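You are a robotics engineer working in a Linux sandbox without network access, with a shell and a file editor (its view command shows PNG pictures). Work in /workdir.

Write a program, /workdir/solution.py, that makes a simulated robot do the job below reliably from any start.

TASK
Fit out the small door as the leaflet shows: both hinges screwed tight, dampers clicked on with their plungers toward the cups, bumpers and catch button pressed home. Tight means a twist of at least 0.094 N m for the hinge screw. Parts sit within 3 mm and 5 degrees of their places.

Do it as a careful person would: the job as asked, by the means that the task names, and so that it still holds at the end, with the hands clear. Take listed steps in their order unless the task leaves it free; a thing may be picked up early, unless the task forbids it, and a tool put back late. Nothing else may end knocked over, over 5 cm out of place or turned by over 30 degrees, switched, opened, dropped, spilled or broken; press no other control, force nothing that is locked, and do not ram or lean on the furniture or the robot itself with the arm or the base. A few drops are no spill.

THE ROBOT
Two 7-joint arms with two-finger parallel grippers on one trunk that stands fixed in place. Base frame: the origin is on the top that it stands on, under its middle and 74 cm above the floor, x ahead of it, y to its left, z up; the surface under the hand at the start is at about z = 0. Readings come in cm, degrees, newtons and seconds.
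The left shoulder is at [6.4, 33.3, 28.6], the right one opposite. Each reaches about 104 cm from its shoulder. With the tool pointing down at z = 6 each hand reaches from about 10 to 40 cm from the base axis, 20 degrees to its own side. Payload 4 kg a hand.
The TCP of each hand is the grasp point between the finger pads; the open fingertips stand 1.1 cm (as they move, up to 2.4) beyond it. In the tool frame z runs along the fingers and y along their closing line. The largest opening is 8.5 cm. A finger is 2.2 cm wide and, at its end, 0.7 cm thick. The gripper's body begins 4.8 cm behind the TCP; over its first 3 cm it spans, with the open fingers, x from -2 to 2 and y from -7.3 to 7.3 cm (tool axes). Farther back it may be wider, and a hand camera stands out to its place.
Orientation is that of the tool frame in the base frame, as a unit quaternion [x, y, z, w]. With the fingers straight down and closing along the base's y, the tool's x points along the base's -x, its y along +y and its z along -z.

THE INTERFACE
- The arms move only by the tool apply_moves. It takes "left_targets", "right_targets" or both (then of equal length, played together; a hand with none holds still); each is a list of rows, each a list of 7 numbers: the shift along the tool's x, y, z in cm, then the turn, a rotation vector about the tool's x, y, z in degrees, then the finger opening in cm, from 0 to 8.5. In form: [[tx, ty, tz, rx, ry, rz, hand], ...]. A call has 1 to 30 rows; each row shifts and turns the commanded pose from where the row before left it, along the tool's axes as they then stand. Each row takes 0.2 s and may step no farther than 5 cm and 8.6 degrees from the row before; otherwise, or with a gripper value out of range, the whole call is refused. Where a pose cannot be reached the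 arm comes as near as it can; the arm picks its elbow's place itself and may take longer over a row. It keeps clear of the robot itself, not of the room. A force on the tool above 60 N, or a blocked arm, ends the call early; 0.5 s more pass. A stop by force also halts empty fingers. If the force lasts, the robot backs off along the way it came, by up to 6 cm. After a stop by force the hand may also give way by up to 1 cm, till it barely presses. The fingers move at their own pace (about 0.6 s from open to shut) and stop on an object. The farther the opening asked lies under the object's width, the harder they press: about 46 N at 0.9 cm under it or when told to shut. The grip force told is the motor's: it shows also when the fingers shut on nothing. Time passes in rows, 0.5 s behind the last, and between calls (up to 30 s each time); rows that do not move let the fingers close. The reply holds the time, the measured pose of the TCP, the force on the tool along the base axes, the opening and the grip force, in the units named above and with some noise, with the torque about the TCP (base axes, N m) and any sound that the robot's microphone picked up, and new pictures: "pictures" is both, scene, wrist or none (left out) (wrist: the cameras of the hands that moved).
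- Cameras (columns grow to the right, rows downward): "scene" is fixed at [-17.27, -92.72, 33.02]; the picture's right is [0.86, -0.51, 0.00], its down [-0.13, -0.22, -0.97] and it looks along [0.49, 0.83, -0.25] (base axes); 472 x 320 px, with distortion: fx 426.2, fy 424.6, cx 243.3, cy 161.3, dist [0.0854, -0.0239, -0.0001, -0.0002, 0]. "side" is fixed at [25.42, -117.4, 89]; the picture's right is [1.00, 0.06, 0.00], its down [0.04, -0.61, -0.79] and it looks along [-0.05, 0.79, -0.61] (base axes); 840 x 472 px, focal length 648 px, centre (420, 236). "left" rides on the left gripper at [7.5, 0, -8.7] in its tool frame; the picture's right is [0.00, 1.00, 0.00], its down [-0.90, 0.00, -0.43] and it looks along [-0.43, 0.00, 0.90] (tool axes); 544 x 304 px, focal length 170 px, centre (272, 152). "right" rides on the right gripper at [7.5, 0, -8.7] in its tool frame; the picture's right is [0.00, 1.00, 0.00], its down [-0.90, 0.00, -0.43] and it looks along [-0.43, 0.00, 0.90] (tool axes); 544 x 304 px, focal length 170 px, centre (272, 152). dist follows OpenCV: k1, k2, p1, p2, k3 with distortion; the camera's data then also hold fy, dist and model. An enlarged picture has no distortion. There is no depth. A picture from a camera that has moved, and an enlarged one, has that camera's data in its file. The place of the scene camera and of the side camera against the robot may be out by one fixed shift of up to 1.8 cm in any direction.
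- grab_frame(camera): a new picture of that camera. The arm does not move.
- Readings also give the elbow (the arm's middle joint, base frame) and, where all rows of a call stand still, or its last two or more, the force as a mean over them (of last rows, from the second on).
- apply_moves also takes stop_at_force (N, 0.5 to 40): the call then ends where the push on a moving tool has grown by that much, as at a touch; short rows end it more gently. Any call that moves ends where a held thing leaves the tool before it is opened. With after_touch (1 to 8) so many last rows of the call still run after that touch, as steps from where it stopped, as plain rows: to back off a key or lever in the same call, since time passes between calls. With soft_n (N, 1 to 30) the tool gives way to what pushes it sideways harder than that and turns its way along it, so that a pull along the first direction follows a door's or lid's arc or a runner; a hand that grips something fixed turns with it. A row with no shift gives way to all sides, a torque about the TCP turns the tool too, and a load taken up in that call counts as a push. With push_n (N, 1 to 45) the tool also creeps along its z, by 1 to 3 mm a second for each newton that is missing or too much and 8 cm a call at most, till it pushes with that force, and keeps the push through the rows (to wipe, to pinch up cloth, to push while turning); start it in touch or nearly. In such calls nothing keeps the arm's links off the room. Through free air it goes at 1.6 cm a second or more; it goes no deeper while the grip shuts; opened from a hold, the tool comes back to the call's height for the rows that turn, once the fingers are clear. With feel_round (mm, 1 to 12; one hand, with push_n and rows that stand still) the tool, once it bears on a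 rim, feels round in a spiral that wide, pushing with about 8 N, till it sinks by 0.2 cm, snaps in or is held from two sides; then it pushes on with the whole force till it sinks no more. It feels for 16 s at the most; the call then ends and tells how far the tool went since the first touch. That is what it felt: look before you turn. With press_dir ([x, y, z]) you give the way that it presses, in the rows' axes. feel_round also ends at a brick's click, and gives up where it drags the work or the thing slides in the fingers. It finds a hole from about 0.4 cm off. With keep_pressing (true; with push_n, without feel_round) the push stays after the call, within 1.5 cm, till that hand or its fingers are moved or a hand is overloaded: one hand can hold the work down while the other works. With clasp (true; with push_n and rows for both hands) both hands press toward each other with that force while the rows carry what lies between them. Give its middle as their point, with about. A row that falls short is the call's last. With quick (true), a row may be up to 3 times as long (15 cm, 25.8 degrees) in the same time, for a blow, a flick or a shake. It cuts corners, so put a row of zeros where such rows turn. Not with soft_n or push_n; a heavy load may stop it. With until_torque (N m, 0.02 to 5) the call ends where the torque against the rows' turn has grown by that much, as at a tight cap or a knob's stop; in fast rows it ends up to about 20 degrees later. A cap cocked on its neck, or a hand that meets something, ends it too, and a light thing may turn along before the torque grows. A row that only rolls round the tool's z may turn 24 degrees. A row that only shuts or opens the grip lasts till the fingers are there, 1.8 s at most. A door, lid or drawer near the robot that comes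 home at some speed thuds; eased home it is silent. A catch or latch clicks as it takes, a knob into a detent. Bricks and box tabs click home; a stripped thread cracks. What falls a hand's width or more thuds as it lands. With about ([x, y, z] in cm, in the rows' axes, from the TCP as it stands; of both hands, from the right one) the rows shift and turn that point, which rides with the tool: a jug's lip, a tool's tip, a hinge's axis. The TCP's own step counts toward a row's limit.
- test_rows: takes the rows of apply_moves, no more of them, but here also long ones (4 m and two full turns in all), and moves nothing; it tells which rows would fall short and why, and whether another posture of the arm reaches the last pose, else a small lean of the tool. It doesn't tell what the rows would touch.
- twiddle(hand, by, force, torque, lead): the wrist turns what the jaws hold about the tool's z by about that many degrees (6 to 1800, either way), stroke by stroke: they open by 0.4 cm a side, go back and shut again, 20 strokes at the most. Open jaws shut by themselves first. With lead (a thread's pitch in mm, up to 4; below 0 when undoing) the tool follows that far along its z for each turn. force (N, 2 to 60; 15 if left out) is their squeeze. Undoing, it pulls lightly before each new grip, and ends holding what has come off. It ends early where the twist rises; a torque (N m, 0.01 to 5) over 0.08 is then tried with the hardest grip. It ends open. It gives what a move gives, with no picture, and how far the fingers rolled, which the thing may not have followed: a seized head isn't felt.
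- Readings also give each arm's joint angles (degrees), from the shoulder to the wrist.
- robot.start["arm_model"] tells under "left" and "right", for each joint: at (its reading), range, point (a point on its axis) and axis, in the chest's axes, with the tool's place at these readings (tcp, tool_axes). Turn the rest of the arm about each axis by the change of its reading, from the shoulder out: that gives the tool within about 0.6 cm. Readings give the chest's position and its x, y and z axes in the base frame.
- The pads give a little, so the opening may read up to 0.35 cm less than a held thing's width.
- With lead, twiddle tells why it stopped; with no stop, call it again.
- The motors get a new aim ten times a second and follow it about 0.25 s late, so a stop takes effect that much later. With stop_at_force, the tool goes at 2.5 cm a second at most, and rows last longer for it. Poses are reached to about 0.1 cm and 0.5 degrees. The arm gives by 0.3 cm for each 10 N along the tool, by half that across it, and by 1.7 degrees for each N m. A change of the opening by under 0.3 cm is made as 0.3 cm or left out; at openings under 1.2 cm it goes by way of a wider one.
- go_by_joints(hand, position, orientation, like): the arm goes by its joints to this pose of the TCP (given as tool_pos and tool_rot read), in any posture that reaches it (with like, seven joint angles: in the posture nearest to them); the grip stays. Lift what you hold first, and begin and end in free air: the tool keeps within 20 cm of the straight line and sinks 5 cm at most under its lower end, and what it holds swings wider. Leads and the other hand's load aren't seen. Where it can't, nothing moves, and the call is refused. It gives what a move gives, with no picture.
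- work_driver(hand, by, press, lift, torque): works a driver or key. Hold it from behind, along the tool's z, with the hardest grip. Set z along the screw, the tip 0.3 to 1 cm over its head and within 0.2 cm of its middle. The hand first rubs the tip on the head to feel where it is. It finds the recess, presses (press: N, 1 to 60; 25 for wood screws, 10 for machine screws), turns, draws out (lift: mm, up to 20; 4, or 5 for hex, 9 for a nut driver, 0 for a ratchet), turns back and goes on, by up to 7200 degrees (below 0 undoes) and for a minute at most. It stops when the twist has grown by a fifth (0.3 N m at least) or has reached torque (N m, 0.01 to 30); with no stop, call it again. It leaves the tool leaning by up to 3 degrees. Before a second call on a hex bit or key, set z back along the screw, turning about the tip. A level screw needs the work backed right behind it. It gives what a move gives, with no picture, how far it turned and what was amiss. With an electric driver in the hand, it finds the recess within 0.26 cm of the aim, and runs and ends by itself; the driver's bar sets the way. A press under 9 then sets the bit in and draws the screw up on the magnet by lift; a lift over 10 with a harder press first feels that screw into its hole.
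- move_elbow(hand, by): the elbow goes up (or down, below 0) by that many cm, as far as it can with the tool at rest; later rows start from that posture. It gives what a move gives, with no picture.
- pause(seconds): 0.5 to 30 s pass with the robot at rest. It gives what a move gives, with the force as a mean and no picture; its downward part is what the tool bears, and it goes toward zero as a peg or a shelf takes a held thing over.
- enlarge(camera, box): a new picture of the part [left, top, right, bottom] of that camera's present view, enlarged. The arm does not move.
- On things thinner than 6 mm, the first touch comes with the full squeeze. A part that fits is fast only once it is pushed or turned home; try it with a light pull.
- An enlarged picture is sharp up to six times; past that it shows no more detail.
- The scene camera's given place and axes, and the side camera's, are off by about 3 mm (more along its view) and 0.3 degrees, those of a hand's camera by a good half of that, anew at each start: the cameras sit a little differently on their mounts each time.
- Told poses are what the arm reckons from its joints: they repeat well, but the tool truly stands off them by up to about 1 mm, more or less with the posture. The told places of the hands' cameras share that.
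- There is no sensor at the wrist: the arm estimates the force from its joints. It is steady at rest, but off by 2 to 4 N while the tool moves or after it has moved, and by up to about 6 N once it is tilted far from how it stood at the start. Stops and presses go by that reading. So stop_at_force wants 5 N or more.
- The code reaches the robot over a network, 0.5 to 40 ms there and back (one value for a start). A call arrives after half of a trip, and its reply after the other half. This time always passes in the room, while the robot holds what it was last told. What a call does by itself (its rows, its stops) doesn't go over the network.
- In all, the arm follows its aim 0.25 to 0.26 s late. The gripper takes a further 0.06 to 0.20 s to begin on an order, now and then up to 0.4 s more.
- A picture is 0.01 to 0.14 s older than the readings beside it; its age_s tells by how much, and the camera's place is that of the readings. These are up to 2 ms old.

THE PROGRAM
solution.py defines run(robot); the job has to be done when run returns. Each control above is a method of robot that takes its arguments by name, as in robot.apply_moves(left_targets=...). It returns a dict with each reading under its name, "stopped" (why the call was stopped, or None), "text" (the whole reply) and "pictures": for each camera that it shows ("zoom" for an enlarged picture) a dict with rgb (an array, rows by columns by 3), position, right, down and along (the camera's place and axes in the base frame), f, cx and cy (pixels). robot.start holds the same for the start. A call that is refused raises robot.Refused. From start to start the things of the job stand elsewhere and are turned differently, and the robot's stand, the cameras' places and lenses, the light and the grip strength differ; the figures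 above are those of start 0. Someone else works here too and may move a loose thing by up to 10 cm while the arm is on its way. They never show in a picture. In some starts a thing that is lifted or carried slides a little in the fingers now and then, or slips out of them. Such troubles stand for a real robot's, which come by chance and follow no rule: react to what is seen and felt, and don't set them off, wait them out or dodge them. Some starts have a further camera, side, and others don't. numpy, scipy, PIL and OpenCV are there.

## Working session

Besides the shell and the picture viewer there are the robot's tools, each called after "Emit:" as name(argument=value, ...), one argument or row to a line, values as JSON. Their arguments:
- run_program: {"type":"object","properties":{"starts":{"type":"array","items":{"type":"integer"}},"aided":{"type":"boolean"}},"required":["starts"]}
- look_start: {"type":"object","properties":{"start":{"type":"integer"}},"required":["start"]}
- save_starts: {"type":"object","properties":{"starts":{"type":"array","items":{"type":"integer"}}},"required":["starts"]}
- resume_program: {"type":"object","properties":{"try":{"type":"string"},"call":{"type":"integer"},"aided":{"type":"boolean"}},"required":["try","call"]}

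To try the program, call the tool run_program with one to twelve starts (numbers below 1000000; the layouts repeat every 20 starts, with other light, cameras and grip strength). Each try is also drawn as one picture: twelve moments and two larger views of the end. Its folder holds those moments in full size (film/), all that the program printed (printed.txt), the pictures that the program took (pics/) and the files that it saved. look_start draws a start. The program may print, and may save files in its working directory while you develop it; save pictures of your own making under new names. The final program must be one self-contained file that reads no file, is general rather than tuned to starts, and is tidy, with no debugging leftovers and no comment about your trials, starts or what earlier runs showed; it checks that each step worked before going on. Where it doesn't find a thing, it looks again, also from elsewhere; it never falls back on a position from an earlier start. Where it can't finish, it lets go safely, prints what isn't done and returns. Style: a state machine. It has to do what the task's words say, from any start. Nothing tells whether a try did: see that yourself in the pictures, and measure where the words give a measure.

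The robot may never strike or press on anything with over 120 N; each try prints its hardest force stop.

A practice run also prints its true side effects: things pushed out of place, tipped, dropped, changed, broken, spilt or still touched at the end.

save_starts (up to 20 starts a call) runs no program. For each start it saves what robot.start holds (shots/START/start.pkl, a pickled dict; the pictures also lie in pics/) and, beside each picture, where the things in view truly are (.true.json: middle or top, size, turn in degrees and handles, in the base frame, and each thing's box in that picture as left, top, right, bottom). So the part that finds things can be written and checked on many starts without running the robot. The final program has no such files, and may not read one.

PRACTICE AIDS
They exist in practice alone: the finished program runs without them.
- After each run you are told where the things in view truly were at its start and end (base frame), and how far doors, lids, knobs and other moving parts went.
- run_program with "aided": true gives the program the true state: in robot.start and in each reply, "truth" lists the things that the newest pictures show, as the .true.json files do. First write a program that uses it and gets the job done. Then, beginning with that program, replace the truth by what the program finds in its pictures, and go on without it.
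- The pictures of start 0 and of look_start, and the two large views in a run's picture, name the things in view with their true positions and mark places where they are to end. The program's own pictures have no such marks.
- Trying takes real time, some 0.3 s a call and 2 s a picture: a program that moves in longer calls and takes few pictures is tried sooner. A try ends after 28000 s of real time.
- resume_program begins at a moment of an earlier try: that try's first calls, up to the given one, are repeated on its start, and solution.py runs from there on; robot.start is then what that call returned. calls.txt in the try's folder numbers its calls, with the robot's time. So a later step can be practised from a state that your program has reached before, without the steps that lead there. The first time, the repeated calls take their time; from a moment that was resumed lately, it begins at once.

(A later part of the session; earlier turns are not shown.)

```bash
cd /workdir; cat src/l_fit.py src/l_screw.py
```

```text
# ----------------------------------------------------------------------------- fitting things to the door

class Place:
    """Where a thing goes: a seat on the door or on the hinge of another place, the marks there
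    that the camera aims by, and the step from the seat to a face that the thing can be tapped on."""

    def __init__(self, name, number, hinge, seat, marks, tap=None, peg=None):
        self.name, self.label, self.hinge, self.seat, self.tap, self.peg = name, f"{name} {number}", hinge, seat, tap, peg
        self.key, self.base = f"fitted {self.label}", hinge.key if hinge else "door"
        self.marks, self.yaws = np.atleast_2d(marks), range(0, 360, 20 if peg else 360)

    def above(self, height):
        """The place for a tool that works so high above the seat, and may be turned any way."""
        twin = copy(self)
        twin.seat, twin.yaws = self.seat.raised(height), range(0, 360, 20)
        return twin


def leaflet_places():
    """The places in the leaflet's order. A small part's seat is where its tip is level with the door's face."""
    def in_door(peg, number, hole):
        return Place(peg.name, number, None, Pose(hole + peg.tip * UP), hole, (0.0, -1.9, 0.0), peg)

    hinges = [Place("hinge", k + 1, None, Pose(HINGE_SEATS[k] + FLANGE * UP, rot_z(-90.0)), SCREW_HOLES[2 * k:2 * k + 2])
              for k in range(2)]
    screws = [Place("screw", 2 * k + j + 1, hinges[k], Pose(hole + (SCREW.tip - FLANGE) * UP),
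                    [hole, hole, -hole, CUP], (-1.9, 0.0, 0.0), SCREW) for k in range(2) for j, hole in enumerate(FLANGE_HOLES)]
    dampers = [Place("damper", k + 1, hinges[k], Pose((4.9, 0.0, 2.87), rot_z(180.0)),
                     [*FLANGE_HOLES, (7.2, 0.0, ARM_TOP)], (0.0, 0.96, 0.64)) for k in range(2)]
    bumpers = [in_door(BUMPER, k + 1, hole) for k, hole in enumerate(BUMPER_HOLES)]
    return hinges + screws + dampers + bumpers + [in_door(BUTTON, 1, BUTTON_HOLE)]


PRESSES = (15.0, 25.0, 35.0, 45.0)
ASKEW = 9.0               # the most that a loose hinge may be turned in its cup
PEG_DEPTH = 0.9           # how far a bumper or button goes into its hole
CLICK = 0.15              # how far above its home a push fit begins to hold


def round_about(pose):
    """A tool pose, and where else to try when a thing does not go in there; first along the closing line."""
    across = heading(pose.rot[:, 1])
    return [pose] + [pose.shifted(reach * level(across + way + 30.0 * (number % 2)))
                     for number, reach in enumerate((0.1, 0.17, 0.2)) for way in (0, 180, 60, 240, 120, 300)]


class Fitter(Handler):
    """Fits what a hand holds to its place."""

    def seats(self, place):
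        seat = self.things[place.base].pose @ place.seat
        return [seat.nudged(turned=(0.0, 0.0, yaw)) for yaw in place.yaws]

    def bring(self, hand, place, grasp, height):
        """Takes the hand to above a place. Gives the function that tells the tool's pose at the seat."""
        base = self.things[place.base]
        for _, pose in self.seatings(self.use(hand), grasp, self.seats(place), DOOR_TOP)[:8]:
            if hand.travel(pose.raised(height)):
                hand.check_load()
                seat = base.pose.inverse() @ pose @ grasp.tool.inverse()
                return lambda: base.pose @ seat @ grasp.tool
        raise Stuck(f"the {hand.name} hand can't get to the place of {place.label}")

    def locate(self, place, view):
        """Corrects where the door is by a close view of a place on it; tells whether the view shows that place."""
        base, door = self.things[place.base], self.things["door"].pose
        if base.solid is HINGE:
            pose, score = fit_seated_hinge(view, base.pose, [body for body in self.room.fittings if body is not base])
            square = score > CLEAR and abs(wrap(pose.yaw - self.seats(place.hinge)[0].yaw)) < ASKEW
            if square:
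                self.place_door(door.shifted(pose.at(CUP) - base.pose.at(CUP)))
                base.pose = pose
            return square
        marks = door.at(place.marks)
        holes = np.vstack([find_holes(view, DOOR_TOP, marks.mean(0), 4.5, cap) for cap in (255.0, 130.0, 85.0, 55.0)])
        ours, theirs = pair_up(marks, holes, 1.0)
        if len(ours) == len(marks):
            change = fit_flat(marks, holes[theirs])
            turned = abs(change.yaw) > 0.8
            self.place_door(change @ door if turned else door.shifted(holes[theirs].mean(0) - marks.mean(0)))
        return len(ours) == len(marks)

    def sight(self, hand, place, seated, heights):
        """Looks at a place past the load, and finds the door anew if the place is not there."""
        for attempt in range(3):
            marks = self.things[place.base].pose.at(place.marks)
            around = np.vstack([ring(*mark, 0.8, 8)[0] for mark in marks])
            hand.peek(seated(), around, np.array(heights) + 1.5 * attempt)
            shown = [around, hand.goal.at(hand.load.pose.at(hand.held.whole.middles))]
            view = hand.look(np.vstack(shown), 1.1, 40.0)
            hand.check_load()
            if self.locate(place, view):
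                return view
            if attempt == 1:
                self.find_door_again(hand)
        screws = self.room.named("fitted screw")
        if place.hinge and all(np.linalg.norm(screw.pose.pos - marks.mean(0)) > 8.0 for screw in screws):
            raise self.missed(place.hinge, "has moved in its cup")
        raise Failed(f"the place of {place.label} is not to be seen")

    def show(self, hand):
        """A view of the load against the door's plain face."""
        door, tip = self.things["door"].pose, hand.load.pose.at(hand.held.whole.middles[0])
        spots = [door.at((x, y, 0.0)) for x, y in product((0.0, -6.0, 6.0), (1.0, 4.0))]
        spots.sort(key=lambda spot: any(np.linalg.norm(spot - other.pose.pos) < 5.0 for other in self.room.loose))
        for spot, rot in product(spots, (aim(lean_and_yaw(hand.goal.rot)[1]), hand.goal.rot)):
            pose = Pose(spot - rot @ (tip + 12.0 * unit(tip - CAMERA.pos)), rot)
            if hand.kin.reaches([pose])[0] and hand.spare([pose], None, hand.load)[0] > 0.5 and hand.travel(pose):
                break
        view = hand.look(hand.goal.at(hand.load.pose.at(hand.held.whole.corners)), 1.4)
        hand.check_load()
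        return view

    def gauge(self, hand, views, touch=None):
        """Corrects how the load sits in the hand, and tells by how many degrees that turned it."""
        tool, score = fit_held(hand.held.whole, hand.grasp, views, hand.held.play, touch)
        if score < (FAINT if isinstance(hand.held, Part) else CLEAR):
            raise Failed(f"the {hand.held.name} does not sit in the hand as it should")
        turned = np.linalg.norm(to_vector(tool.rot.T @ hand.grasp.tool.rot))
        hand.grasp.tool = tool
        return turned

    def take_aim(self, hand, place):
        """Brings the load above its place, and gives the tool's pose at the seat. A tap tells how low the load reaches."""
        seated = self.bring(hand, place, hand.grasp, 2.5)
        for _ in range(3):
            self.sight(hand, place, seated, (1.3, 2.2, 3.5))
            tap = seated().shifted(self.things[place.base].pose.rot @ place.tap)
            face = (tap @ hand.load.pose).at(hand.held.whole.corners)[:, 2].min()
            hand.go(tap.raised(1.4))
            hand.move(tap.raised(0.7), 0.35)
            if hand.feel(tap, 0.8) is None:
                raise Failed(f"the {hand.held.name} does not stand out of the fingers")
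            touch = hand.touch.raised(-face)
            hand.move(hand.goal.raised(1.5))
            if self.gauge(hand, [self.show(hand)], touch) < 6.0:
                break
        hand.go(seated().raised(1.8))
        return seated()

    def sink(self, hand, pose, above, beyond, proud, firm=0.26):
        """Lowers the load from above a pose, and then round about, until it stops
        less than so proud of the pose. Gives the pose at which it did."""
        for probe in round_about(pose):
            hand.move(probe.raised(above))
            short = hand.feel(probe, beyond, firm=firm)
            hand.check_load()
            if short is None or short < proud:
                return probe
            hand.move(Pose(np.r_[hand.goal.pos[:2], max(pose.pos[2] + above, hand.goal.pos[2] + 0.2)], pose.rot))
        raise Failed(f"the {hand.held.name} does not go in")

    def note(self, place, solid, height=0.0):
        """Takes note of a thing at its place."""
        body = self.things[place.key] = Body(solid, self.seats(place)[0].raised(height))
        return body

    def missed(self, place, how):
        """Takes note that a thing is not at its place after all, and gives the trouble to raise."""
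        body = self.things.pop(place.key)
        return Lost(Loose(place.name, body.solid, body.pose, DOOR_TOP), body.pose.at(body.solid.middles[0]), how)

    def fit_hinge(self, hand, place):
        seated = self.bring(hand, place, hand.grasp, 4.0)
        views = [hand.look(hand.goal.at(hand.load.pose.at(HINGE.corners)), 0.5, 35.0)]
        views.append(self.sight(hand, place, seated, (2.5, 4.0, 6.0)))
        self.gauge(hand, views)
        hand.go(seated().raised(2.6))
        self.sink(hand, seated(), 1.6, 0.3, 0.25, 0.45)
        self.let_go(hand)
        hinge = self.note(place, HINGE)
        view = hand.look(hinge.pose.at(HINGE.corners), 0.5, 35.0)
        pose, score = fit_seated_hinge(view, hinge.pose, [])
        if score < CLEAR or np.linalg.norm(pose.pos - hinge.pose.pos) > 0.4 or abs(wrap(pose.yaw - hinge.pose.yaw)) > ASKEW / 2:
            raise self.missed(place, "does not sit in its cup")
        hinge.pose = pose

    def fit_screw(self, hand, place):
        """Sets a screw through the flange into the hole below, till its thread holds it against a tug.
        Where the hinge has turned in its cup, the stem draws it square."""
        pose = self.sink(hand, self.take_aim(hand, place), 0.75, 0.2, 0.13)
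        squaring = (self.seats(place.hinge)[0] @ place.seat).pos - self.seats(place)[0].pos
        for probe in round_about(pose.shifted(squaring)):
            if hand.tug():
                self.let_go(hand)
                return self.note(place, SCREW.solid)
            self.sink(hand, pose, 0.6, 0.2, 0.13)
            hand.line(Pose(np.r_[probe.pos[:2], hand.goal.pos[2]], probe.rot), 0.1)
            hand.feel(probe, 0.2, step=0.1)
            pose = probe
        raise Failed("the screw does not take hold")

    def fit_damper(self, hand, place):
        """Sets a damper astride its hinge's arm."""
        self.sink(hand, self.take_aim(hand, place), 1.1, 0.0, 0.33)
        self.let_go(hand)
        self.note(place, DAMPER, CLICK)

    def fit_peg(self, hand, place):
        """Sets a bumper or button in its hole."""
        self.sink(hand, self.take_aim(hand, place).raised(-0.6), 1.05, 0.0, 0.3)
        self.let_go(hand)
        body = self.note(place, place.peg.solid, CLICK - PEG_DEPTH)
        if fit_standing(place.peg, body.pose, hand.look(body.pose.pos, 2.2))[1] < FAINT:
            raise self.missed(place, "does not stand in its hole")

    def press_home(self, place):
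        """Presses a damper, bumper or button home with the shut fingertips. One that does not go home counts as loose again."""
        top = place.above((place.peg.top - PEG_DEPTH if place.peg else 0.0) + 0.6)
        ways = [(cost + 0.2 * pitch, hand, tips) for pitch in (0.0, 15.0, 30.0) for hand in self.hands
                for tips in [Grasp(aim(0.0, pitch), np.zeros(3), PAD * np.sign(pitch), 0.0, 0.0, 0.0)]
                for cost, _ in self.seatings(hand, tips, self.seats(top), DOOR_TOP) or [(99.0, None)]]
        _, hand, tips = min(ways, key=lambda way: way[0])
        hand.grip(0.0)
        home = self.bring(hand, top, tips, 1.5)().raised(-0.6)
        hand.move(home.raised(1.0))
        if hand.feel(home, 0.3) is None:
            hand.move(home.raised(2.5))
            raise self.missed(place, "is not at its place")
        at_home = hand.press(PRESSES) or hand.pose.pos[2] - home.pos[2] < CLICK / 2
        hand.move(hand.goal.raised(2.5))
        if not at_home:
            pose = self.things.pop(place.key).pose
            self.room.loose.append(Part(place.peg, pose, 0.0, DOOR_TOP) if place.peg else Damper(pose, self.room))
            raise Failed(f"{place.label} does not go home")


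# ----------------------------------------------------------------------------- driving the screws

RECESS = 0.35             # how deep the bit sits in a screw's head
THREAD = 1.05             # how far a screw goes in from where it stands


class Screwer(Fitter):
    """Works the electric screwdriver, with the right hand."""

    def __init__(self, robot):
        super().__init__(robot)
        self.begun = set()

    def take_driver(self):
        if "driver" not in self.things:
            self.find_drivers()
        driver = self.things["driver"]
        grasps = [grasp for _, hand, grasp in self.rated(driver, driver.grasps()) if hand is self.right]
        if not grasps:
            raise Lost(driver, driver.pose.pos, "can't be grasped where it seems to be")
        self.pick(self.right, driver, grasps[0])

    def gauge_driver(self):
        """Corrects how the screwdriver sits in the hand by where its tip is seen."""
        hand, hold = self.right, self.right.load.pose
        pivot, guess = hold.at(hand.grasp.point), hold.at((0.0, 0.0, -DRIVER_LENGTH))
        tip = find_bit(hand.look(hand.goal.at(guess - (0.8, 0.0, 0.0)), 2.6), guess)
        if tip is None:
            raise Failed("the screwdriver's tip is not to be seen")
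        rot = from_vector(swing(guess - pivot, tip - pivot))
        hand.grasp.tool = Pose(pivot + rot @ (hold.pos - pivot), rot @ hold.rot).inverse()

    def drive(self, place):
        """Drives a screw that stands in its hole until the twist rises with its head down on the flange."""
        hand, screw = self.right, self.things[place.key]
        over = place.above(SCREW.top + DRIVER_LENGTH)
        seated = self.bring(hand, over, hand.grasp, 2.5)
        hand.go(seated().raised(1.0).shifted(5.5 * self.things["door"].pose.rot[:, 1]))
        self.gauge_driver()
        view = self.sight(hand, over, seated, (1.5, 3.0))
        seat = self.seats(place)[0]
        depths = (0.0, 0.35, 0.7, THREAD) if place in self.begun else (0.0,)
        heads = [fit_standing(SCREW, seat.raised(-depth), view) for depth in depths]
        head, score = max(heads, key=lambda head: head[1] - np.linalg.norm((head[0].pos - seat.pos)[:2]))
        pose = seated().shifted((head.pos - seat.pos) * (score > FAINT))
        hand.go(pose.raised(1.6))
        if score <= FAINT:
            felt = hand.feel(pose, RECESS + 0.3 + depths[-1])
            hand.move(pose.raised(1.6))
            if felt is None:
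                raise self.missed(place, "is neither seen nor felt in its hole")
            pose = pose.raised(min(0.0, felt + RECESS))
        hand.feel(pose.raised(0.6), 0.0, step=0.2)
        self.begun.add(place)
        reply = hand.take(self.robot.work_driver(hand=hand.name, by=3600, press=15, lift=4, torque=0.3))
        sunk = seated().pos[2] - hand.pose.pos[2] - RECESS
        hand.play([hand.goal @ Pose(np.zeros(3), rot_z(-1.0 * k)) for k in (1, 2, 3)])
        hand.line(hand.goal.backed(1.2), 0.3)
        hand.line(hand.goal.raised(2.0), 1.0)
        if "twist has grown" not in str(reply["stopped"]) or sunk < THREAD - 0.3:
            raise Failed(f"{place.label} is not tight")
        screw.pose = seat.raised(-THREAD)

    def return_driver(self):
        hand = self.right
        stand = hand.held.pose
        pose = stand @ hand.grasp.tool
        self.use(hand).go(pose.raised(9.0))
        self.sink(hand, pose.raised(5.5), 1.6, 0.0, 0.3)
        hand.line(pose.raised(0.5), 0.6, stop_at_force=12.0)
        hand.feel(pose, 0.5)
        self.let_go(hand)
        self.things["driver"] = Driver(stand)
```

```bash
cd /workdir; cat src/m_job.py src/k_handle.py
```

```text
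# ----------------------------------------------------------------------------- the state machine

class State(Enum):
    SURVEY = auto()
    RETREAT = auto()
    CHOOSE = auto()
    FIND = auto()
    SEEK = auto()
    PICK = auto()
    SET_DOWN = auto()
    PASS_OVER = auto()
    FIT = auto()
    PRESS = auto()
    TAKE_DRIVER = auto()
    DRIVE = auto()
    RETURN_DRIVER = auto()
    FINISH = auto()
    END = auto()


class Job(Screwer):
    """Each state does one step, checks it, and tells the next state; a step that fails leads to recover."""

    PATIENCE = 16           # failures and detours for one place

    def __init__(self, robot):
        super().__init__(robot)
        places = leaflet_places()
        self.steps = [(State.FIT, place) for place in places[:6]] + [(State.DRIVE, place) for place in places[2:6]]
        self.steps += [(kind, place) for place in places[6:] for kind in (State.FIT, State.PRESS)]
        self.fast = set()
        self.place = None
        self.failures = Counter()
        self.missing = []       # the things that have to be seen anew, each with a point near it
        self.searches = []      # the stocks that are to be completed, each with a point to begin at

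    @property
    def holder(self):
        return next((hand for hand in self.hands if hand.held), None)

    def open_steps(self):
        return [(kind, place) for kind, place in self.steps
                if not (place.key in self.things if kind is State.FIT else place.label in self.fast)]

    def on_survey(self):
        self.survey()
        self.searches = [(SMALL_STOCK, self.things["screw board"].pose.pos), (LARGE_STOCK, self.things["hinge board"].pose.pos)]
        return State.CHOOSE

    def on_retreat(self):
        for hand in sorted(self.hands, key=lambda hand: -hand.goal.pos[2]):
            hand.park()
        return State.CHOOSE

    def on_choose(self):
        kind, self.place = (self.open_steps() or [(State.FINISH, None)])[0]
        held = self.holder and self.holder.held
        if self.failures[self.place] > self.PATIENCE:
            return State.RETURN_DRIVER if isinstance(held, Driver) else State.SET_DOWN if held else State.FINISH
        if isinstance(held, Driver):
            return State.DRIVE if kind is State.DRIVE else State.RETURN_DRIVER
        if held and held.name != self.place.name:
            return State.SET_DOWN
        if held:
            return {FIT: State.FIT, PASS: State.PASS_OVER, MOVE: State.SET_DOWN}[self.holder.grasp.use]
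        if self.missing:
            return State.SEEK
        if self.searches:
            return State.FIND
        if kind is not State.FIT:
            return State.TAKE_DRIVER if kind is State.DRIVE else kind
        return State.PICK if self.known(self.place.name) else State.FIND

    def on_find(self):
        stock, board = (SMALL_STOCK, "screw board") if self.place.peg else (LARGE_STOCK, "hinge board")
        self.find(*self.searches.pop() if self.searches else (stock, self.things[board].pose.pos))
        return State.CHOOSE

    def on_seek(self):
        thing, near = self.missing.pop()
        stock = LARGE_STOCK if thing.name in LARGE_STOCK else SMALL_STOCK
        self.searches.append((stock, near))
        self.inspect(self.under(near), stock)
        return State.CHOOSE

    def on_pick(self):
        seats = self.seats(self.place)
        ways = [(*way, thing) for thing in self.known(self.place.name) for way in islice(self.ways_to_take(thing, seats), 1)]
        if not ways:
            thing = self.known(self.place.name)[0]
            raise Lost(thing, thing.middle, "can't be grasped where it seems to be")
        _, hand, grasp, thing = min(ways, key=lambda way: way[0])
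        self.pick(hand, thing, grasp)
        return State.CHOOSE

    def on_set_down(self):
        thing = self.set_down(self.holder, self.seats(self.place))
        self.missing.append((thing, thing.middle))
        self.failures[self.place] += 1
        return State.CHOOSE

    def on_pass_over(self):
        self.pass_over(self.holder, self.seats(self.place))
        return State.CHOOSE

    def on_fit(self):
        fitters = {"hinge": self.fit_hinge, "screw": self.fit_screw, "damper": self.fit_damper}
        fitters.get(self.place.name, self.fit_peg)(self.holder, self.place)
        return State.CHOOSE

    def on_press(self):
        self.press_home(self.place)
        self.fast.add(self.place.label)
        return State.CHOOSE

    def on_take_driver(self):
        self.take_driver()
        return State.CHOOSE

    def on_drive(self):
        self.drive(self.place)
        self.fast.add(self.place.label)
        return State.CHOOSE

    def on_return_driver(self):
        self.return_driver()
        return State.CHOOSE

    def on_finish(self):
        for hand in self.hands:
            hand.park()
        return State.END

    def recover(self, state, trouble):
        """The state to go on from after a failure."""
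        self.failures[self.place] += 1
        if self.failures[self.place] > self.PATIENCE + 3:
            return State.END
        for hand in self.hands:
            try:
                hand.check_load()
            except Lost as loss:
                trouble = loss
        if isinstance(trouble, Lost):
            self.room.forget(trouble.thing)
            if not isinstance(trouble.thing, Driver):
                self.missing.append((trouble.thing, trouble.near))
        elif self.holder and not isinstance(self.holder.held, Driver):
            self.holder.grasp.failures += 1
            if self.holder.grasp.failures > 1:
                self.holder.grasp.use = MOVE
        if state is State.SURVEY:
            return state if self.failures[self.place] < 4 else State.END
        return State.RETREAT if isinstance(trouble, Stuck) and state is not State.RETREAT else State.CHOOSE

    def step(self, state):
        try:
            return getattr(self, f"on_{state.name.lower()}")()
        except (Failed, self.robot.Refused) as trouble:
            print(f"{state.name.lower().replace('_', ' ')}: {trouble}")
            return self.recover(state, trouble)

    def run(self, state=State.SURVEY):
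        while state is not State.END:
            state = self.step(state)
        left = [place.label for _, place in self.open_steps()]
        print("Not done: " + ", ".join(dict.fromkeys(left)) if left else "The door is fitted out.")


def run(robot):
    Job(robot).run()


# ----------------------------------------------------------------------------- handling things

class Handler(Finder):
    """Picks things up, passes them from hand to hand and puts them down."""

    def __init__(self, robot):
        super().__init__(robot)
        self.in_vain = []       # the hands and tool poses of the grasps that brought nothing up

    def seatings(self, hand, grasp, seats, ground):
        """The tool poses (each with a cost) that bring a thing in a grasp to one of some seats, best first."""
        poses = [seat @ grasp.tool for seat in seats]
        spares = hand.access(poses, grasp.opening, ground)
        options = [(2.0 * max(0.0, 0.8 - spare) + hand.view_cost(hover(pose), seat.pos[None] + 0.3 * UP)
                    + 0.02 * hand.effort(hand.goal, pose), pose)
                   for seat, pose, spare in zip(seats, poses, spares) if spare > 0.1]
        return sorted(options, key=lambda option: option[0])

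    def offers(self, taker, thing, grasp, seats):
        """Yields the grasps by which a hand can take a thing over from a grasp and bring it to one of some seats."""
        for side in (-1, 1):
            offer = thing.offered(side * grasp.tool.rot[:, 1])
            if self.seatings(taker, offer, seats, DOOR_TOP):
                yield offer

    def rated(self, thing, grasps):
        """The grasps that a hand can take (cost, hand, grasp), best first."""
        grasps = [grasp for grasp in grasps if thing.pose.at(grasp.tips)[:, 2].min() > thing.ground + 0.02]
        options, marks = [], thing.pose.at(0.8 * thing.solid.middles)
        for hand, opening in product(self.hands, {grasp.opening for grasp in grasps}):
            some = [grasp for grasp in grasps if grasp.opening == opening]
            poses = [thing.pose @ grasp.tool for grasp in some]
            for grasp, pose, spare in zip(some, poses, hand.access(poses, opening, thing.ground, [thing])):
                if spare > TOUCHING:
                    cost = 5.0 * grasp.use + grasp.cost + 16.0 * max(0.0, 0.3 - spare) + 0.5 * max(0.0, 1.5 - spare)
                    cost += 0.03 * np.linalg.norm(lean_and_yaw(pose.rot)[0]) + 0.02 * np.linalg.norm(pose.pos - hand.kin.shoulder)
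                    cost += hand.view_cost(hover(pose), marks) + 0.2 * max(0.0, -hand.side * pose.pos[1] - 22.0)
                    cost += sum(4.0 for who, tried in self.in_vain if who is hand and hand.effort(tried, pose) < 3.0
                                and np.linalg.norm(tried.pos - pose.pos) < 2.0)
                    options.append((cost, hand, grasp))
        return sorted(options, key=lambda option: option[0])

    def ways_to_take(self, thing, seats):
        """Yields the ways (cost, hand, grasp) that bring a thing nearer to one of some seats, best first."""
        def useful(hand, grasp):
            if grasp.use == PASS:
                return any(self.offers(hand.other, thing, grasp, seats))
            return self.seatings(hand, grasp, seats, DOOR_TOP)

        def sift(options):
            return (way for way in sorted(options, key=lambda way: way[0]) if way[2].use == MOVE or useful(*way[1:]))

        options = self.rated(thing, thing.grasps())
        yield from sift(way for way in options if way[0] < 16.0)
        yield from sift([way for way in options if way[0] >= 16.0] + self.rated(thing, thing.awkward_grasps()))
        yield from ((cost + 20.0, hand, grasp.serving(MOVE)) for cost, hand, grasp in options)

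    def pick(self, hand, thing, grasp):
        """Takes a thing up."""
        self.in_vain.append((hand, thing.pose @ grasp.tool))
        self.use(hand).grip(grasp.opening)
        hand.go(hover(thing.pose @ grasp.tool).raised(thing.standoff))
        if thing.refit(hand.look(thing.pose.at(thing.solid.corners), 0.9), self.room) < thing.likeness:
            raise Lost(thing, thing.middle, "is not where it was")
        self.come_down(hand, thing, grasp)
        width = hand.grip(0.0)
        if not max(0.2, grasp.width - 0.7) < width < grasp.width + 0.6:
            hand.grip(grasp.opening)
            raise Lost(thing, thing.middle, "did not come between the fingers")
        if isinstance(thing, Part) and abs(width - grasp.width) > 0.2:
            grasp.use, grasp.width = MOVE, width
        grasp.tool = thing.pose.inverse() @ hand.pose.shifted(hand.goal.rot[:, 1] * hand.pose.local(thing.pose.at(grasp.point))[1])
        hand.held, hand.grasp = thing, grasp
        self.room.forget(thing)
        hand.line(hand.goal.raised(thing.lift), 0.3 * thing.lift, stop_at_force=25.0)
        hand.check_load()
        self.in_vain.pop()

    def come_down(self, hand, thing, grasp):
        """Brings the open fingers round a thing. Next to a wall they come down
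        a little away from it, and where they must nearly touch the ground they feel for it."""
        pose = thing.pose @ grasp.tool
        shifts = [np.zeros(3)] + [0.45 * unit(np.cross(UP, side * pose.rot[:, 1])) for side in (-1, 1)]
        shifts += [side * 0.15 * unit(pose.rot[:, 1] * (1, 1, 0)) for side in (-1, 1)]
        spares = hand.access([pose.shifted(shift) for shift in shifts], grasp.opening, thing.ground, [thing])
        aside = pose.shifted(shifts[np.argmax(spares) if 0.0 < np.max(spares) - 0.1 > spares[0] < 0.4 else 0])
        low = thing.pose.at(grasp.tips)[:, 2].min() - thing.ground < 0.15
        if thing.standoff:
            hand.move(hover(aside), 1.0)
        hand.move(aside.raised(1.0))
        hand.move(aside.raised(0.5), 0.25)
        short = hand.feel(aside, 0.3 if low else 0.0, firm=0.26)
        if short is not None and short > 0.3:
            raise Failed(f"the fingers can't get down to the {thing.name}")
        hand.line(Pose(np.r_[pose.pos[:2], hand.goal.pos[2]], pose.rot), 0.12, stop_at_force=7.0)

    def let_go(self, hand):
        """Opens the fingers and takes the hand up."""
        lift = hand.held.lift
        hand.grip(hand.grasp.opening)
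        hand.held = hand.grasp = None
        hand.move(hand.goal.raised(lift))

    def set_down(self, hand, seats):
        """Puts the load down on the door's free middle, turned so that it can be taken better."""
        thing, door = hand.held, self.things["door"].pose
        height = thing.pose.pos[2] - thing.pose.at(thing.whole.corners)[:, 2].min()
        spots = [door.at((x, y, height)) for x, y in product((-7.0, 0.0, 7.0), (-1.0, 4.0))]
        spots = [spot for spot in spots if all(np.linalg.norm(spot - other.pose.pos) > 5.0 for other in self.room.loose)]
        rests = [Pose(spot, rot_z(yaw) @ thing.pose.rot) for spot in spots for yaw in range(0, 360, 30)]
        options = self.seatings(hand, hand.grasp, rests, DOOR_TOP)
        options.sort(key=lambda option: option[0] + 0.1 * np.linalg.norm(option[1].pos[:2] - (33.0, 0.0)))

        def laid(pose):
            twin = copy(thing)
            twin.pose, twin.ground = pose @ hand.grasp.tool.inverse(), DOOR_TOP
            return twin

        def helps(pose):
            return next(self.ways_to_take(laid(pose), seats), (99.0,))[0] < 10.0

        poses = [pose for _, pose in options[:24]]
        for pose in chain(filter(helps, poses), poses):
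            if hand.travel(pose.raised(thing.lift - 0.6)):
                hand.check_load()
                hand.feel(pose, 1.0, step=0.2)
                thing = laid(pose)
                self.let_go(hand)
                return thing
        raise Stuck(f"there is no room to put the {thing.name} down")

    def meetings(self, giver, seats):
        """Yields the ways to pass a part over, best first: the giver's pose, the taker's
        pose for a first look and for taking it, and the taker's grasp."""
        taker, offers = giver.other, list(self.offers(giver.other, giver.held, giver.grasp, seats))
        rots = [rot_z(yaw) @ rot_y(tilt) @ rot_z(roll) for yaw in range(0, 360, 30)
                for tilt in (35.0, 50.0, 65.0, 90.0) for roll in range(0, 360, 30)]
        rots = [rot for rot in rots if (rot @ giver.grasp.tool.rot)[2, 2] < 0.1 and rot[1, 2] * taker.side > -0.1]
        for places in (product((26.0, 33.0), (-8.0, 4.0), (11.0, 20.0)), product((33.0, 40.0), (-8.0, 4.0), (28.0, 36.0))):
            options = []
            for place, offer in product(places, offers):
                gives, takes = ([Pose(place, rot) @ grasp.tool for rot in rots] for grasp in (giver.grasp, offer))
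                costs = giver.strain(gives) + taker.strain(takes) + taker.strain([take.backed(4.0) for take in takes])
                options += [(cost + 0.1 * place[2] + 0.03 * giver.effort(giver.goal, give), give, take, offer)
                            for cost, give, take in zip(costs, gives, takes) if cost < 50.0]
            for _, give, take, offer in sorted(options, key=lambda option: option[0])[:300]:
                boxes = giver.outline([give], giver.gap, giver.load)[0]
                aside = take.backed(3.0).shifted(4.5 * take.rot[:, 1] * np.sign(take.rot[:, 1] @ give.rot[:, 2] + 1e-6))
                if (giver.spare([give, give.backed(4.0)], alone=True).min() > 1.5
                        and taker.spare([take, take.backed(4.0), aside], offer.opening, alone=True).min() > 1.5
                        and gaps(taker.outline([take.backed(3.0)], offer.opening, None)[0], boxes, 3.0).min() > 1.5):
                    yield give, aside, take, offer

    def pass_over(self, giver, seats):
        """Passes a part that is held from below to the other hand, which takes it from above."""
        taker, part = giver.other, giver.held
        for give, aside, take, offer in islice(self.meetings(giver, seats), 24):
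            self.use(giver)
            taker.grip(offer.opening)
            if giver.travel(give) and taker.travel(aside):
                break
        else:
            raise Stuck("the hands find no place to meet")
        guess = giver.pose @ giver.load.pose
        views = [taker.look(guess.pos, 2.0)]
        taker.move(take.backed(3.0), 1.5)
        views.append(taker.look(guess.pos, 2.0))
        giver.reply = taker.reply
        giver.check_load()
        seen, score = fit_offered(part, guess, views, Body(fingers(round(giver.gap, 1)), giver.pose))
        if score < FAINT:
            raise Failed(f"the {part.name} is not where the {giver.name} hand should hold it")
        take = seen @ offer.tool
        taker.move(take.backed(0.9))
        taker.feel(take, 0.0, take.rot[:, 2])
        if abs(taker.grip(0.0) - offer.width) > 0.2:
            taker.grip(offer.opening)
            taker.move(taker.goal.backed(3.0))
            raise Failed(f"the {taker.name} hand missed the {part.name}")
        giver.grip(giver.grasp.opening + 0.3)
        taker.held, taker.grasp, giver.held, giver.grasp = part, offer, None, None
        part.pose = Pose(part.pose.pos)
        giver.move(giver.goal.backed(4.0), 1.0)
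        giver.park()
```

```bash
cd /workdir; cat src/h_things.py src/h_pegs.py
```

```text
# ----------------------------------------------------------------------------- the things to be handled

FIT, PASS, MOVE = range(3)      # a grasp serves to fit a thing, to pass it to the other hand, or only to move it

PITCHES = (0, -10, 10, -20, 20, -30, 30, -40, 40, -50, 50)
OFFSETS = (0.0, -0.45, 0.45, -0.85, 0.85)


class Grasp:
    """A way to hold a thing: the tool's pose in the thing's frame and the width between the pads.
    A point of the thing lies between the pads, x off their middle and depth behind their tips."""

    def __init__(self, rot, point, x, depth, width, slack):
        self.tool = Pose(point - rot @ [x, 0.0, fingertip(width) - depth], rot)
        self.point, self.width, self.opening = np.array(point, float), width, round(width + slack, 2)
        self.use, self.cost, self.failures = FIT, 0.6 * abs(x), 0

    @property
    def tips(self):
        return self.tool.at(corners(span(PAD), (0.0,), (fingertip(self.width),)))

    def serving(self, use, cost=0.0):
        self.use, self.cost = use, self.cost + cost
        return self


class Loose(Body):
    """A thing that rests on a ground of some height. The hand looks at it from its standoff
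    before it takes it, knows it where it fits with its likeness, and frees it by its lift.
    Its play tells how far it may shift and turn between the pads."""

    standoff, likeness, lift = 3.0, 0.45, 2.5

    def __init__(self, name, solid, pose, ground):
        super().__init__(solid, pose)
        self.name, self.whole, self.ground = name, solid, ground

    @property
    def middle(self):
        return self.pose.at(self.solid.middles[0])

    def awkward_grasps(self):
        return ()


def from_above(edge):
    """The tool's axes in a thing's frame for a grasp from its top, with the pads' edges along a direction."""
    edge = unit(np.r_[edge[:2], 0.0])
    return np.column_stack([edge, np.cross(-UP, edge), -UP])


class Large(Loose):
    """A hinge or a damper, which may lie askew. It is sought within its reach, where its least area shows.
    Each of its handles is a point, the axis along which the fingers close on it, and the width there."""

    def __init__(self, pose, room):
        super().__init__(type(self).__name__.lower(), self.shape, pose, 0.0)
        self.ground = ground_at(self.middle, room.grounds)

    @classmethod
    def lying(cls, ground, *rots):
        return [Pose((ground - (cls.shape.corners @ rot[2]).min()) * UP, rot) for rot in rots]

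    @staticmethod
    def sight(sight, point):
        return sight

    def fit(self, sights, spread):
        """Moves it to where some pictures show it, and tells how clearly they do."""
        guess, middle = self.pose, self.solid.corners.mean(0)

        def place(x):
            rot = rot_z(x[3]) @ guess.rot @ rot_y(x[4]) @ rot_x(x[5])
            return Pose(guess.at(middle) + x[:3] - rot @ middle, rot)

        self.pose, _ = fit(self.solid, place, spread, sights, 0.01)
        return clarity(self.solid, self.pose, sights)

    def refit(self, view, room):
        point = np.r_[self.middle[:2], self.ground]
        return self.fit([self.sight(sight_of(view, point, room, self), point)], (0.5, 0.5, 0.1, 4.0, 1.0, 1.0))

    def awkward_grasps(self):
        """Shallow grasps by any handle, with the fingers hardly opened, for a thing in a tight corner."""
        for (point, axis, width), side in product(self.handles, (-1, 1)):
            across = side * self.pose.rot[:, axis]
            tilt = self.pose.rot.T @ from_vector(swing(level(heading(across)), across))
            for pitch, roll, depth, slack in product(PITCHES[:9], (0, -12, 12), (-0.1, 0.3), (0.6, 1.2)):
                if abs(across[2]) < 0.7:
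                    rot = tilt @ aim(heading(across) - 90.0, pitch) @ rot_x(roll)
                    cost = 3.0 + 0.1 * (abs(roll) + width) - depth - slack
                    yield Grasp(rot, point, 0.0, depth, width, slack).serving(MOVE, cost)


class Hinge(Large):
    shape, reach, least_area, likeness, askew = HINGE, 9.0, 5.0, 0.25, 1.0
    play = 0.7, 0.1, 0.4, 1.0, 8.0, 1.0
    handles = [((along, 0.0, 0.87), 1, 1.5) for along in (3.0, 4.2, 5.4, 6.8)] + [((0.0, 0.0, -0.6), 1, 6.22)]

    @classmethod
    def rests(cls, ground):
        sunk = [Pose((ground + 0.2) * UP, rot_y(3.0))] * (ground > 0.0)
        return cls.lying(ground, rot_y(-4.0), rot_y(16.0)) + sunk

    def grasps(self):
        for yaw, pitch, along, x in product((0, 180), PITCHES[:9], (3.6, 4.6), (0.0, 0.5)):
            yield Grasp(aim(yaw, pitch), (along, 0.0, 0.95), x * np.sign(pitch), 0.6, 1.5, 1.8).serving(FIT, along - 3.6)


class Damper(Large):
    shape, reach, least_area, likeness, askew = DAMPER, 5.0, 1.0, 0.25, 0.1
    play = 0.6, 0.1, 0.01, 1.0, 8.0, 1.0
    handles = [((along, 0.0, -0.6), 1, 2.2) for along in (-1.4, 0.0, 1.4)]
    handles += [((0.6, 0.0, -0.6), 0, 4.4), ((0.0, 0.0, -1.0), 2, 2.0), ((2.9, 0.0, -0.6), 1, 1.32), ((2.9, 0.0, -0.6), 2, 0.74)]

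    @staticmethod
    def sight(sight, point):
        return Sight(sight.view, black(sight.view, point), sight.hiders)

    @classmethod
    def rests(cls, ground):
        on_rail = [Pose((RAIL_TOP + 1.3) * UP)] * (ground == BOARD_TOP)
        return cls.lying(ground, *(rot_x(roll) for roll in (0, 90, 180, 270))) + on_rail

    def grasps(self):
        """The grasps across its sides and, where it has fallen over, across its ends."""
        for yaw, pitch in product((0, 180), PITCHES[:9]):
            yield Grasp(aim(yaw, pitch), (0.0, 0.0, -0.5), 0.01 * pitch, 0.45, 2.2, 1.2)
        for yaw, roll in product((90, -90), range(90, 271, 15)):
            yield Grasp(rot_x(roll) @ aim(yaw), (0.6, 0.0, -0.6), 0.0, 0.4, 4.4, 1.2).serving(PASS)

    def offered(self, edge):
        return Grasp(from_above(edge), (0.0, 0.0, -0.5), 0.0, 0.45, 2.2, 1.2)


class Driver(Loose):
    """The electric screwdriver. It is held so that its bar does not hide the bit from the camera."""

    standoff, lift = 4.0, 9.5

    def __init__(self, pose):
        super().__init__("screwdriver", DRIVER_ZONE, pose, 0.0)
        self.whole = DRIVER_IN_HAND

    def grasps(self):
        for yaw in (90.0, -90.0):
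            yield Grasp(aim(yaw), (0.0, 0.0, -2.3), 0.0, fingertip(4.2), 4.2, 2.0)

    def refit(self, view, room):
        self.pose, score = fit_driver(view, self.pose)
        return score


class Part(Loose):
    """A screw, bumper or button, tilted so far from upright. Of one that stands in a hole, only the cap shows."""

    standoff, lift = 0.0, 2.0
    play = 0.5, 0.08, 0.01, 7.0, 10.0, 0.1

    def __init__(self, peg, pose, tilt, ground):
        in_hole = not tilt and pose.pos[2] - ground < peg.tip - 0.2
        super().__init__(peg.name, peg.cap if in_hole else peg.solid, pose, ground)
        self.peg, self.whole, self.tilt = peg, peg.solid, tilt

    def fit(self, sight, reach, angle):
        """Moves it to where a picture shows it, and tells how well it fits there."""
        self.pose, score = fit(self.solid, slide(self.pose), (reach, reach, angle if self.tilt % 180 else 0.1), [sight])
        return score

    def refit(self, view, room):
        sight = sight_of(view, np.r_[self.pose.pos[:2], self.ground], room, self)
        share = sight.share(self.solid, self.pose)
        return HIDDEN + (self.fit(sight, 0.45, 12.0) - HIDDEN) / share if share > 0.2 else self.likeness

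    def grasps(self):
        """The grasps across its head or its stem."""
        peg, inward, lies = self.peg, self.pose.rot.T, self.tilt % 180
        along = heading(self.pose.rot[:, 2]) if lies else self.pose.yaw
        for yaw, pitch, x in product(range(0, 360, 180 if lies else 20), PITCHES + (-60,), OFFSETS):
            rot = inward @ aim(along + yaw, pitch)
            head = Grasp(rot, (0.0, 0.0, 0.0), x, 0.36 if lies and peg is BUTTON else 0.25, 2.0 * peg.radius, 0.9)
            upright = rot[2, 2] < -0.7 and head.tips[:, 2].min() + peg.tip > 0.7
            stem_hidden = 0.07 * max(0.0, -pitch)
            yield head.serving(FIT, 2.0 * (1.0 + rot[2, 2]) + stem_hidden) if upright else head.serving(MOVE)
            stem = Grasp(rot, (0.0, 0.0, 0.28 - peg.tip), x, 0.28, STEM, 1.0)
            if self.tilt == 180.0 and stem.tips[:, 2].max() < -peg.head / 2 - 0.22:
                yield stem.serving(PASS, 0.06 * max(0.0, 30.0 - abs(pitch)))
        if 75.0 < self.tilt < 100.0:
            point = np.array([0.0, 0.0, 0.3 - peg.tip])
            depth = min(0.4, self.pose.at(point)[2] - self.ground - 0.03)
            for yaw, side in ((0.0, -1.0), (180.0, 1.0)):
                x = side * (PAD - (0.42 if peg is SCREW else 0.3))
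                yield Grasp(inward @ aim(along + yaw), point, x, depth, STEM, 1.0).serving(PASS, -0.5 * side)

    def awkward_grasps(self):
        """Grasps from any side, on whatever comes between the pads, for a part in a tight corner."""
        points = self.pose.at(self.solid.points)
        middle = self.pose.pos if self.tilt % 180 == 0 else points.mean(0)
        for yaw, pitch, roll in product(range(0, 360, 15), PITCHES + (-5, 5, -15, 15), (0, -8, 8)):
            rot = aim(yaw, pitch) @ rot_x(roll)
            local = (points - middle) @ rot
            reach = np.ptp(local[:, 1]) / 2 + 0.4 + PAD_THICKNESS
            for x in OFFSETS + (-1.15, 1.15):
                lowest = middle[2] - x * rot[2, 0] - PAD * abs(rot[2, 0]) - reach * abs(rot[2, 1])
                depth = (self.ground + 0.06 - lowest) / rot[2, 2]
                inside = np.minimum(PAD - np.abs(local[:, 0] + x), depth - local[:, 2])
                held, near = local[inside > 0.17], local[inside > -0.1]
                if len(held) > 8 and np.ptp(held[:, 1]) > max(0.45, np.ptp(near[:, 1]) - 0.2):
                    ends = [held[side * held[:, 1] > (side * held[:, 1]).max() - 0.05].mean(0) for side in (-1, 1)]
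                    skew = np.linalg.norm(swing(ends[1] - ends[0], (0.0, 1.0, 0.0)))
                    point, width = middle + rot[:, 1] * (ends[0][1] + ends[1][1]) / 2, np.ptp(held[:, 1])
                    grasp = Grasp(self.pose.rot.T @ rot, self.pose.local(point), x, depth, width, 0.7 + -width % 0.25)
                    yield grasp.serving(MOVE, 2.0 + 0.1 * abs(roll) + 0.1 * skew)

    def offered(self, edge):
        return Grasp(from_above(edge), (0.0, 0.0, 0.0), 0.0, 0.22, 2.0 * self.peg.radius, 0.8)


# ----------------------------------------------------------------------------- finding the loose things

def surroundings(image, scale):
    """The median of an image over a few cm."""
    shrink = max(1.0, scale / 5.0)
    small = cv2.resize(image, None, fx=1 / shrink, fy=1 / shrink, interpolation=cv2.INTER_AREA)
    return cv2.resize(ndimage.median_filter(small, 15), image.shape[::-1])


def on_smooth(view, scale, light):
    """Evidence of something black or with fine detail, on a smooth and light face."""
    detail = blur(np.abs(light - blur(light, max(1.5, 0.035 * scale))), 0.02 * scale) * view.unhidden
    rough = cv2.erode(cv2.morphologyEx(detail, cv2.MORPH_CLOSE, disc(0.14 * scale)), disc(0.045 * scale))
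    return np.maximum(ramp(rough - 1.3 * surroundings(detail, 1.6 * scale), 0.002, 0.015),
                      ramp(light - surroundings(light, scale), -0.5, -0.9))


def black(view, point):
    """Evidence of black plastic near a point."""
    scale = view.scale(point)
    light = blur(view.tones[..., 0], 0.025 * scale)
    near = view.cover([ring(*point[:2], point[2] + 1.0, 3.5, 16)[0]]) & view.unhidden
    darkest, ground = np.percentile(light[near] if near.any() else light, (8, 60))
    return np.minimum(ramp(light, ground - 0.2 * (ground - darkest), darkest + 0.45 * (ground - darkest)), ramp(blur(view.tones[..., 1], 0.05 * scale), 0.6, 0.3))


def unlike_ground(view, scale, grounds, known):
    """Evidence of a small part on the table or on one of the grounds (boards and door)."""
    light, warm, _ = cv2.split(np.where(view.unhidden[..., None], view.tones, np.median(view.tones[view.unhidden], axis=0)))
    filled = cv2.morphologyEx(warm, cv2.MORPH_CLOSE, disc(0.1 * scale))
    if scale > 25.0:
        evidence = ramp(blur(warm, 0.02 * scale) / np.clip(surroundings(warm, scale), 0.3, 0.9), 0.92, 0.6)
    else:
        evidence = ramp(filled / np.clip(surroundings(filled, scale), 0.38, 0.7), 0.72, 0.35)
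    for ground in grounds:
        top = ground.pose.at(ground.solid.corners[1::2])
        face = cv2.erode(np.uint8(view.cover([top])), disc(0.2 * scale)) > 0
        evidence[view.cover(ground.blocks, (0.35 if ground.solid is DOOR else 0.2) * scale)] = 0.0
        if face.any() and ground.solid is DOOR:
            evidence[face] = on_smooth(view, scale, light)[face]
            evidence[view.cover([ground.pose.at(ring(*cup, 2.2, 16)[0]) for cup in CUPS])] = 0.0
        elif face.any():
            evidence[face] = ramp(filled / np.median(filled[face]), 0.62, 0.3)[face]
    evidence[view.cover([block for body in known for block in body.blocks], 0.15 * scale)] = 0.0
    brass = yellow(view, scale) * ~view.cover([block for body in known if body.solid is LEAFLET_ZONE for block in body.blocks])
    return np.where(brass > 0.0, np.maximum(evidence, brass), evidence) * view.unhidden


def ground_at(point, grounds):
    """The height of the surface under a point."""
    for ground in grounds:
        if np.all(np.abs(ground.pose.local(point)[:2]) < ground.solid.corners[:, :2].max(0)):
            return float(ground.pose.pos[2])
    return 0.0


def blobs(view, evidence, scale, grounds):
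    """The points on the table or the grounds where something may be, each with its area."""
    count, _, stats, centres = cv2.connectedComponentsWithStats(np.uint8(blur(evidence, 0.08 * scale) > 0.3))
    found = []
    for area, centre in zip(stats[1:, cv2.CC_STAT_AREA], centres[1:]):
        for height in sorted({0.0} | {ground.pose.pos[2] for ground in grounds}, reverse=True):
            point = view.on_plane(centre, height + 0.5)
            if ground_at(point, grounds) == height:
                found.append((np.r_[point[:2], height], area / view.scale(point) ** 2))
                break
    return [(point, area) for point, area in found if 0.2 < area < 80.0]


def sight_of(view, point, room, but=None):
    """A view made ready for fitting a thing that rests at a point."""
    known = room.fittings + [thing for thing in room.loose if thing is not but]
    evidence = unlike_ground(view, view.scale(point), room.grounds, known)
    return Sight(view, evidence, known + [body for body in room.grounds if body.pose.pos[2] > point[2] + 0.1])


def identify_large(views, point, room):
    """The hinge or damper that some close views show at a point, or None."""
    sights, scale = [sight_of(view, point, room) for view in views], views[0].scale(point)
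    smooth = blur(sights[0].layers[..., 2], 0.04 * scale)
    if point[2] == DOOR_TOP:
        smooth = cv2.morphologyEx(smooth, cv2.MORPH_CLOSE, disc(0.8 * scale))
    grounds = {ground_at(near, room.grounds) for near in point + ring(0.0, 0.0, 0.0, 2.5, 8)[0]}
    for kind in (Hinge, Damper):
        readings, own = [], [kind.sight(sight, point) for sight in sights]
        for rest in [rest for ground in grounds for rest in kind.rests(ground)]:
            plan = Plan(views[0], rest.pos[2], point, kind.reach, 0.1)
            poses = all_round(np.r_[point[:2], rest.pos[2]], 6, 360, rest.rot)
            found = match(plan, plan.lay(smooth) * plan.seen, kind.shape, poses, 0.4)
            for area, pose in found[:1] + [entry for entry in found if abs(wrap(entry[1].yaw - found[0][1].yaw)) > 150][:1]:
                if area > kind.least_area:
                    thing = kind(pose, room)
                    thing.fit(own, (0.8, 0.8, 0.4 * kind.askew, 12.0, 8.0 * kind.askew, 8.0 * kind.askew))
                    readings.append((thing.fit(own, (0.3, 0.3, 0.3 * kind.askew, 4.0, 6.0 * kind.askew, 6.0 * kind.askew)), thing))
        score, thing = max(readings, key=lambda reading: reading[0], default=(0.0, None))
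        if score > kind.likeness and np.linalg.norm((thing.middle - point)[:2]) < 0.5 * kind.reach:
            return kind(thing.pose, room)
    return None


def identify_small(views, point, room):
    """The small part that some close views show at a point, or None."""
    sights = [sight_of(view, point, room) for view in views]
    plan = Plan(views[0], point[2] + 0.5, point, 2.4, 0.06)
    laid = plan.lay(blur(sights[0].layers[..., 2], 0.02 * views[0].scale(point)))
    laid[~plan.cover([ring(*plan.point(40, 40), 2.1, 24)[0]]) & (laid > 0.0)] = 0.0
    brass = [yellow(view, view.scale(point)) > 0.0 for view in views]
    readings = []
    for peg in PEGS:
        for tilt in peg.rests + ((0.0,) if point[2] > 0.0 else ()):
            in_board = not tilt and point[2] == BOARD_TOP
            poses = [peg.lying(point, tilt, yaw) for yaw in range(0, 360, 12 if tilt % 180 else 360)]
            solid, poses = (peg.cap, [Pose(point + peg.stands * UP)]) if in_board else (peg.solid, poses)
            found = match(plan, laid, solid, poses, 0.12)
            for _, pose in found[:1] + [entry for entry in found if abs(wrap(entry[1].yaw - found[0][1].yaw)) > 70][:1]:
                part = Part(peg, pose, tilt, point[2])
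                edges = [part.fit(sights[0], 0.3, 16.0)]
                twins = [part] + [Part(peg, part.pose, tilt, point[2]) for _ in sights[1:]]
                edges += [twin.fit(sight, 0.25, 5.0) for twin, sight in zip(twins[1:], sights[1:])]
                masks = [view.cover(twin.blocks) & view.unhidden for view, twin in zip(views, twins)]
                areas = [sight.layers[mask, 2].sum() / sight.view.scale(point) ** 2 for sight, mask in zip(sights, masks)]
                gold = max(is_brass[mask].sum() / (mask.sum() + 1.0) for is_brass, mask in zip(brass, masks))
                if (gold > 0.3) == (peg is BUTTON):
                    readings.append((np.mean(edges) + 0.25 * in_board, np.mean(areas), part))
    largest = max([0.7] + [area for _, area, _ in readings])
    scores = [edges + 0.5 * area / largest for edges, area, _ in readings]
    best = readings[np.argmax(scores)] if scores and max(scores) > 0.6 else None
    return best[2] if best and best[1] > 0.1 else None


def fit_offered(thing, guess, views, holder):
    """The pose of a thing that the other hand holds out, and how well it fits the views."""
    def place(x):
        return guess @ Pose(x[:3], from_vector(x[3:]))

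    sights = [Sight(view, None, [holder]) for view in views]
    pose, _ = fit(thing.whole, place, (0.5, 0.5, 0.5, 8.0, 8.0, 0.1 if isinstance(thing, Part) else 3.0), sights, 0.02)
    return pose, clarity(thing.whole, pose, sights)


def fit_standing(peg, pose, view):
    """Where a view shows a part standing upright near a pose, and how well."""
    sights = [Sight(view)]
    pose, _ = fit(peg.cap, slide(pose), (0.3, 0.3, 0.1), sights)
    return pose, clarity(peg.cap, pose, sights)
```

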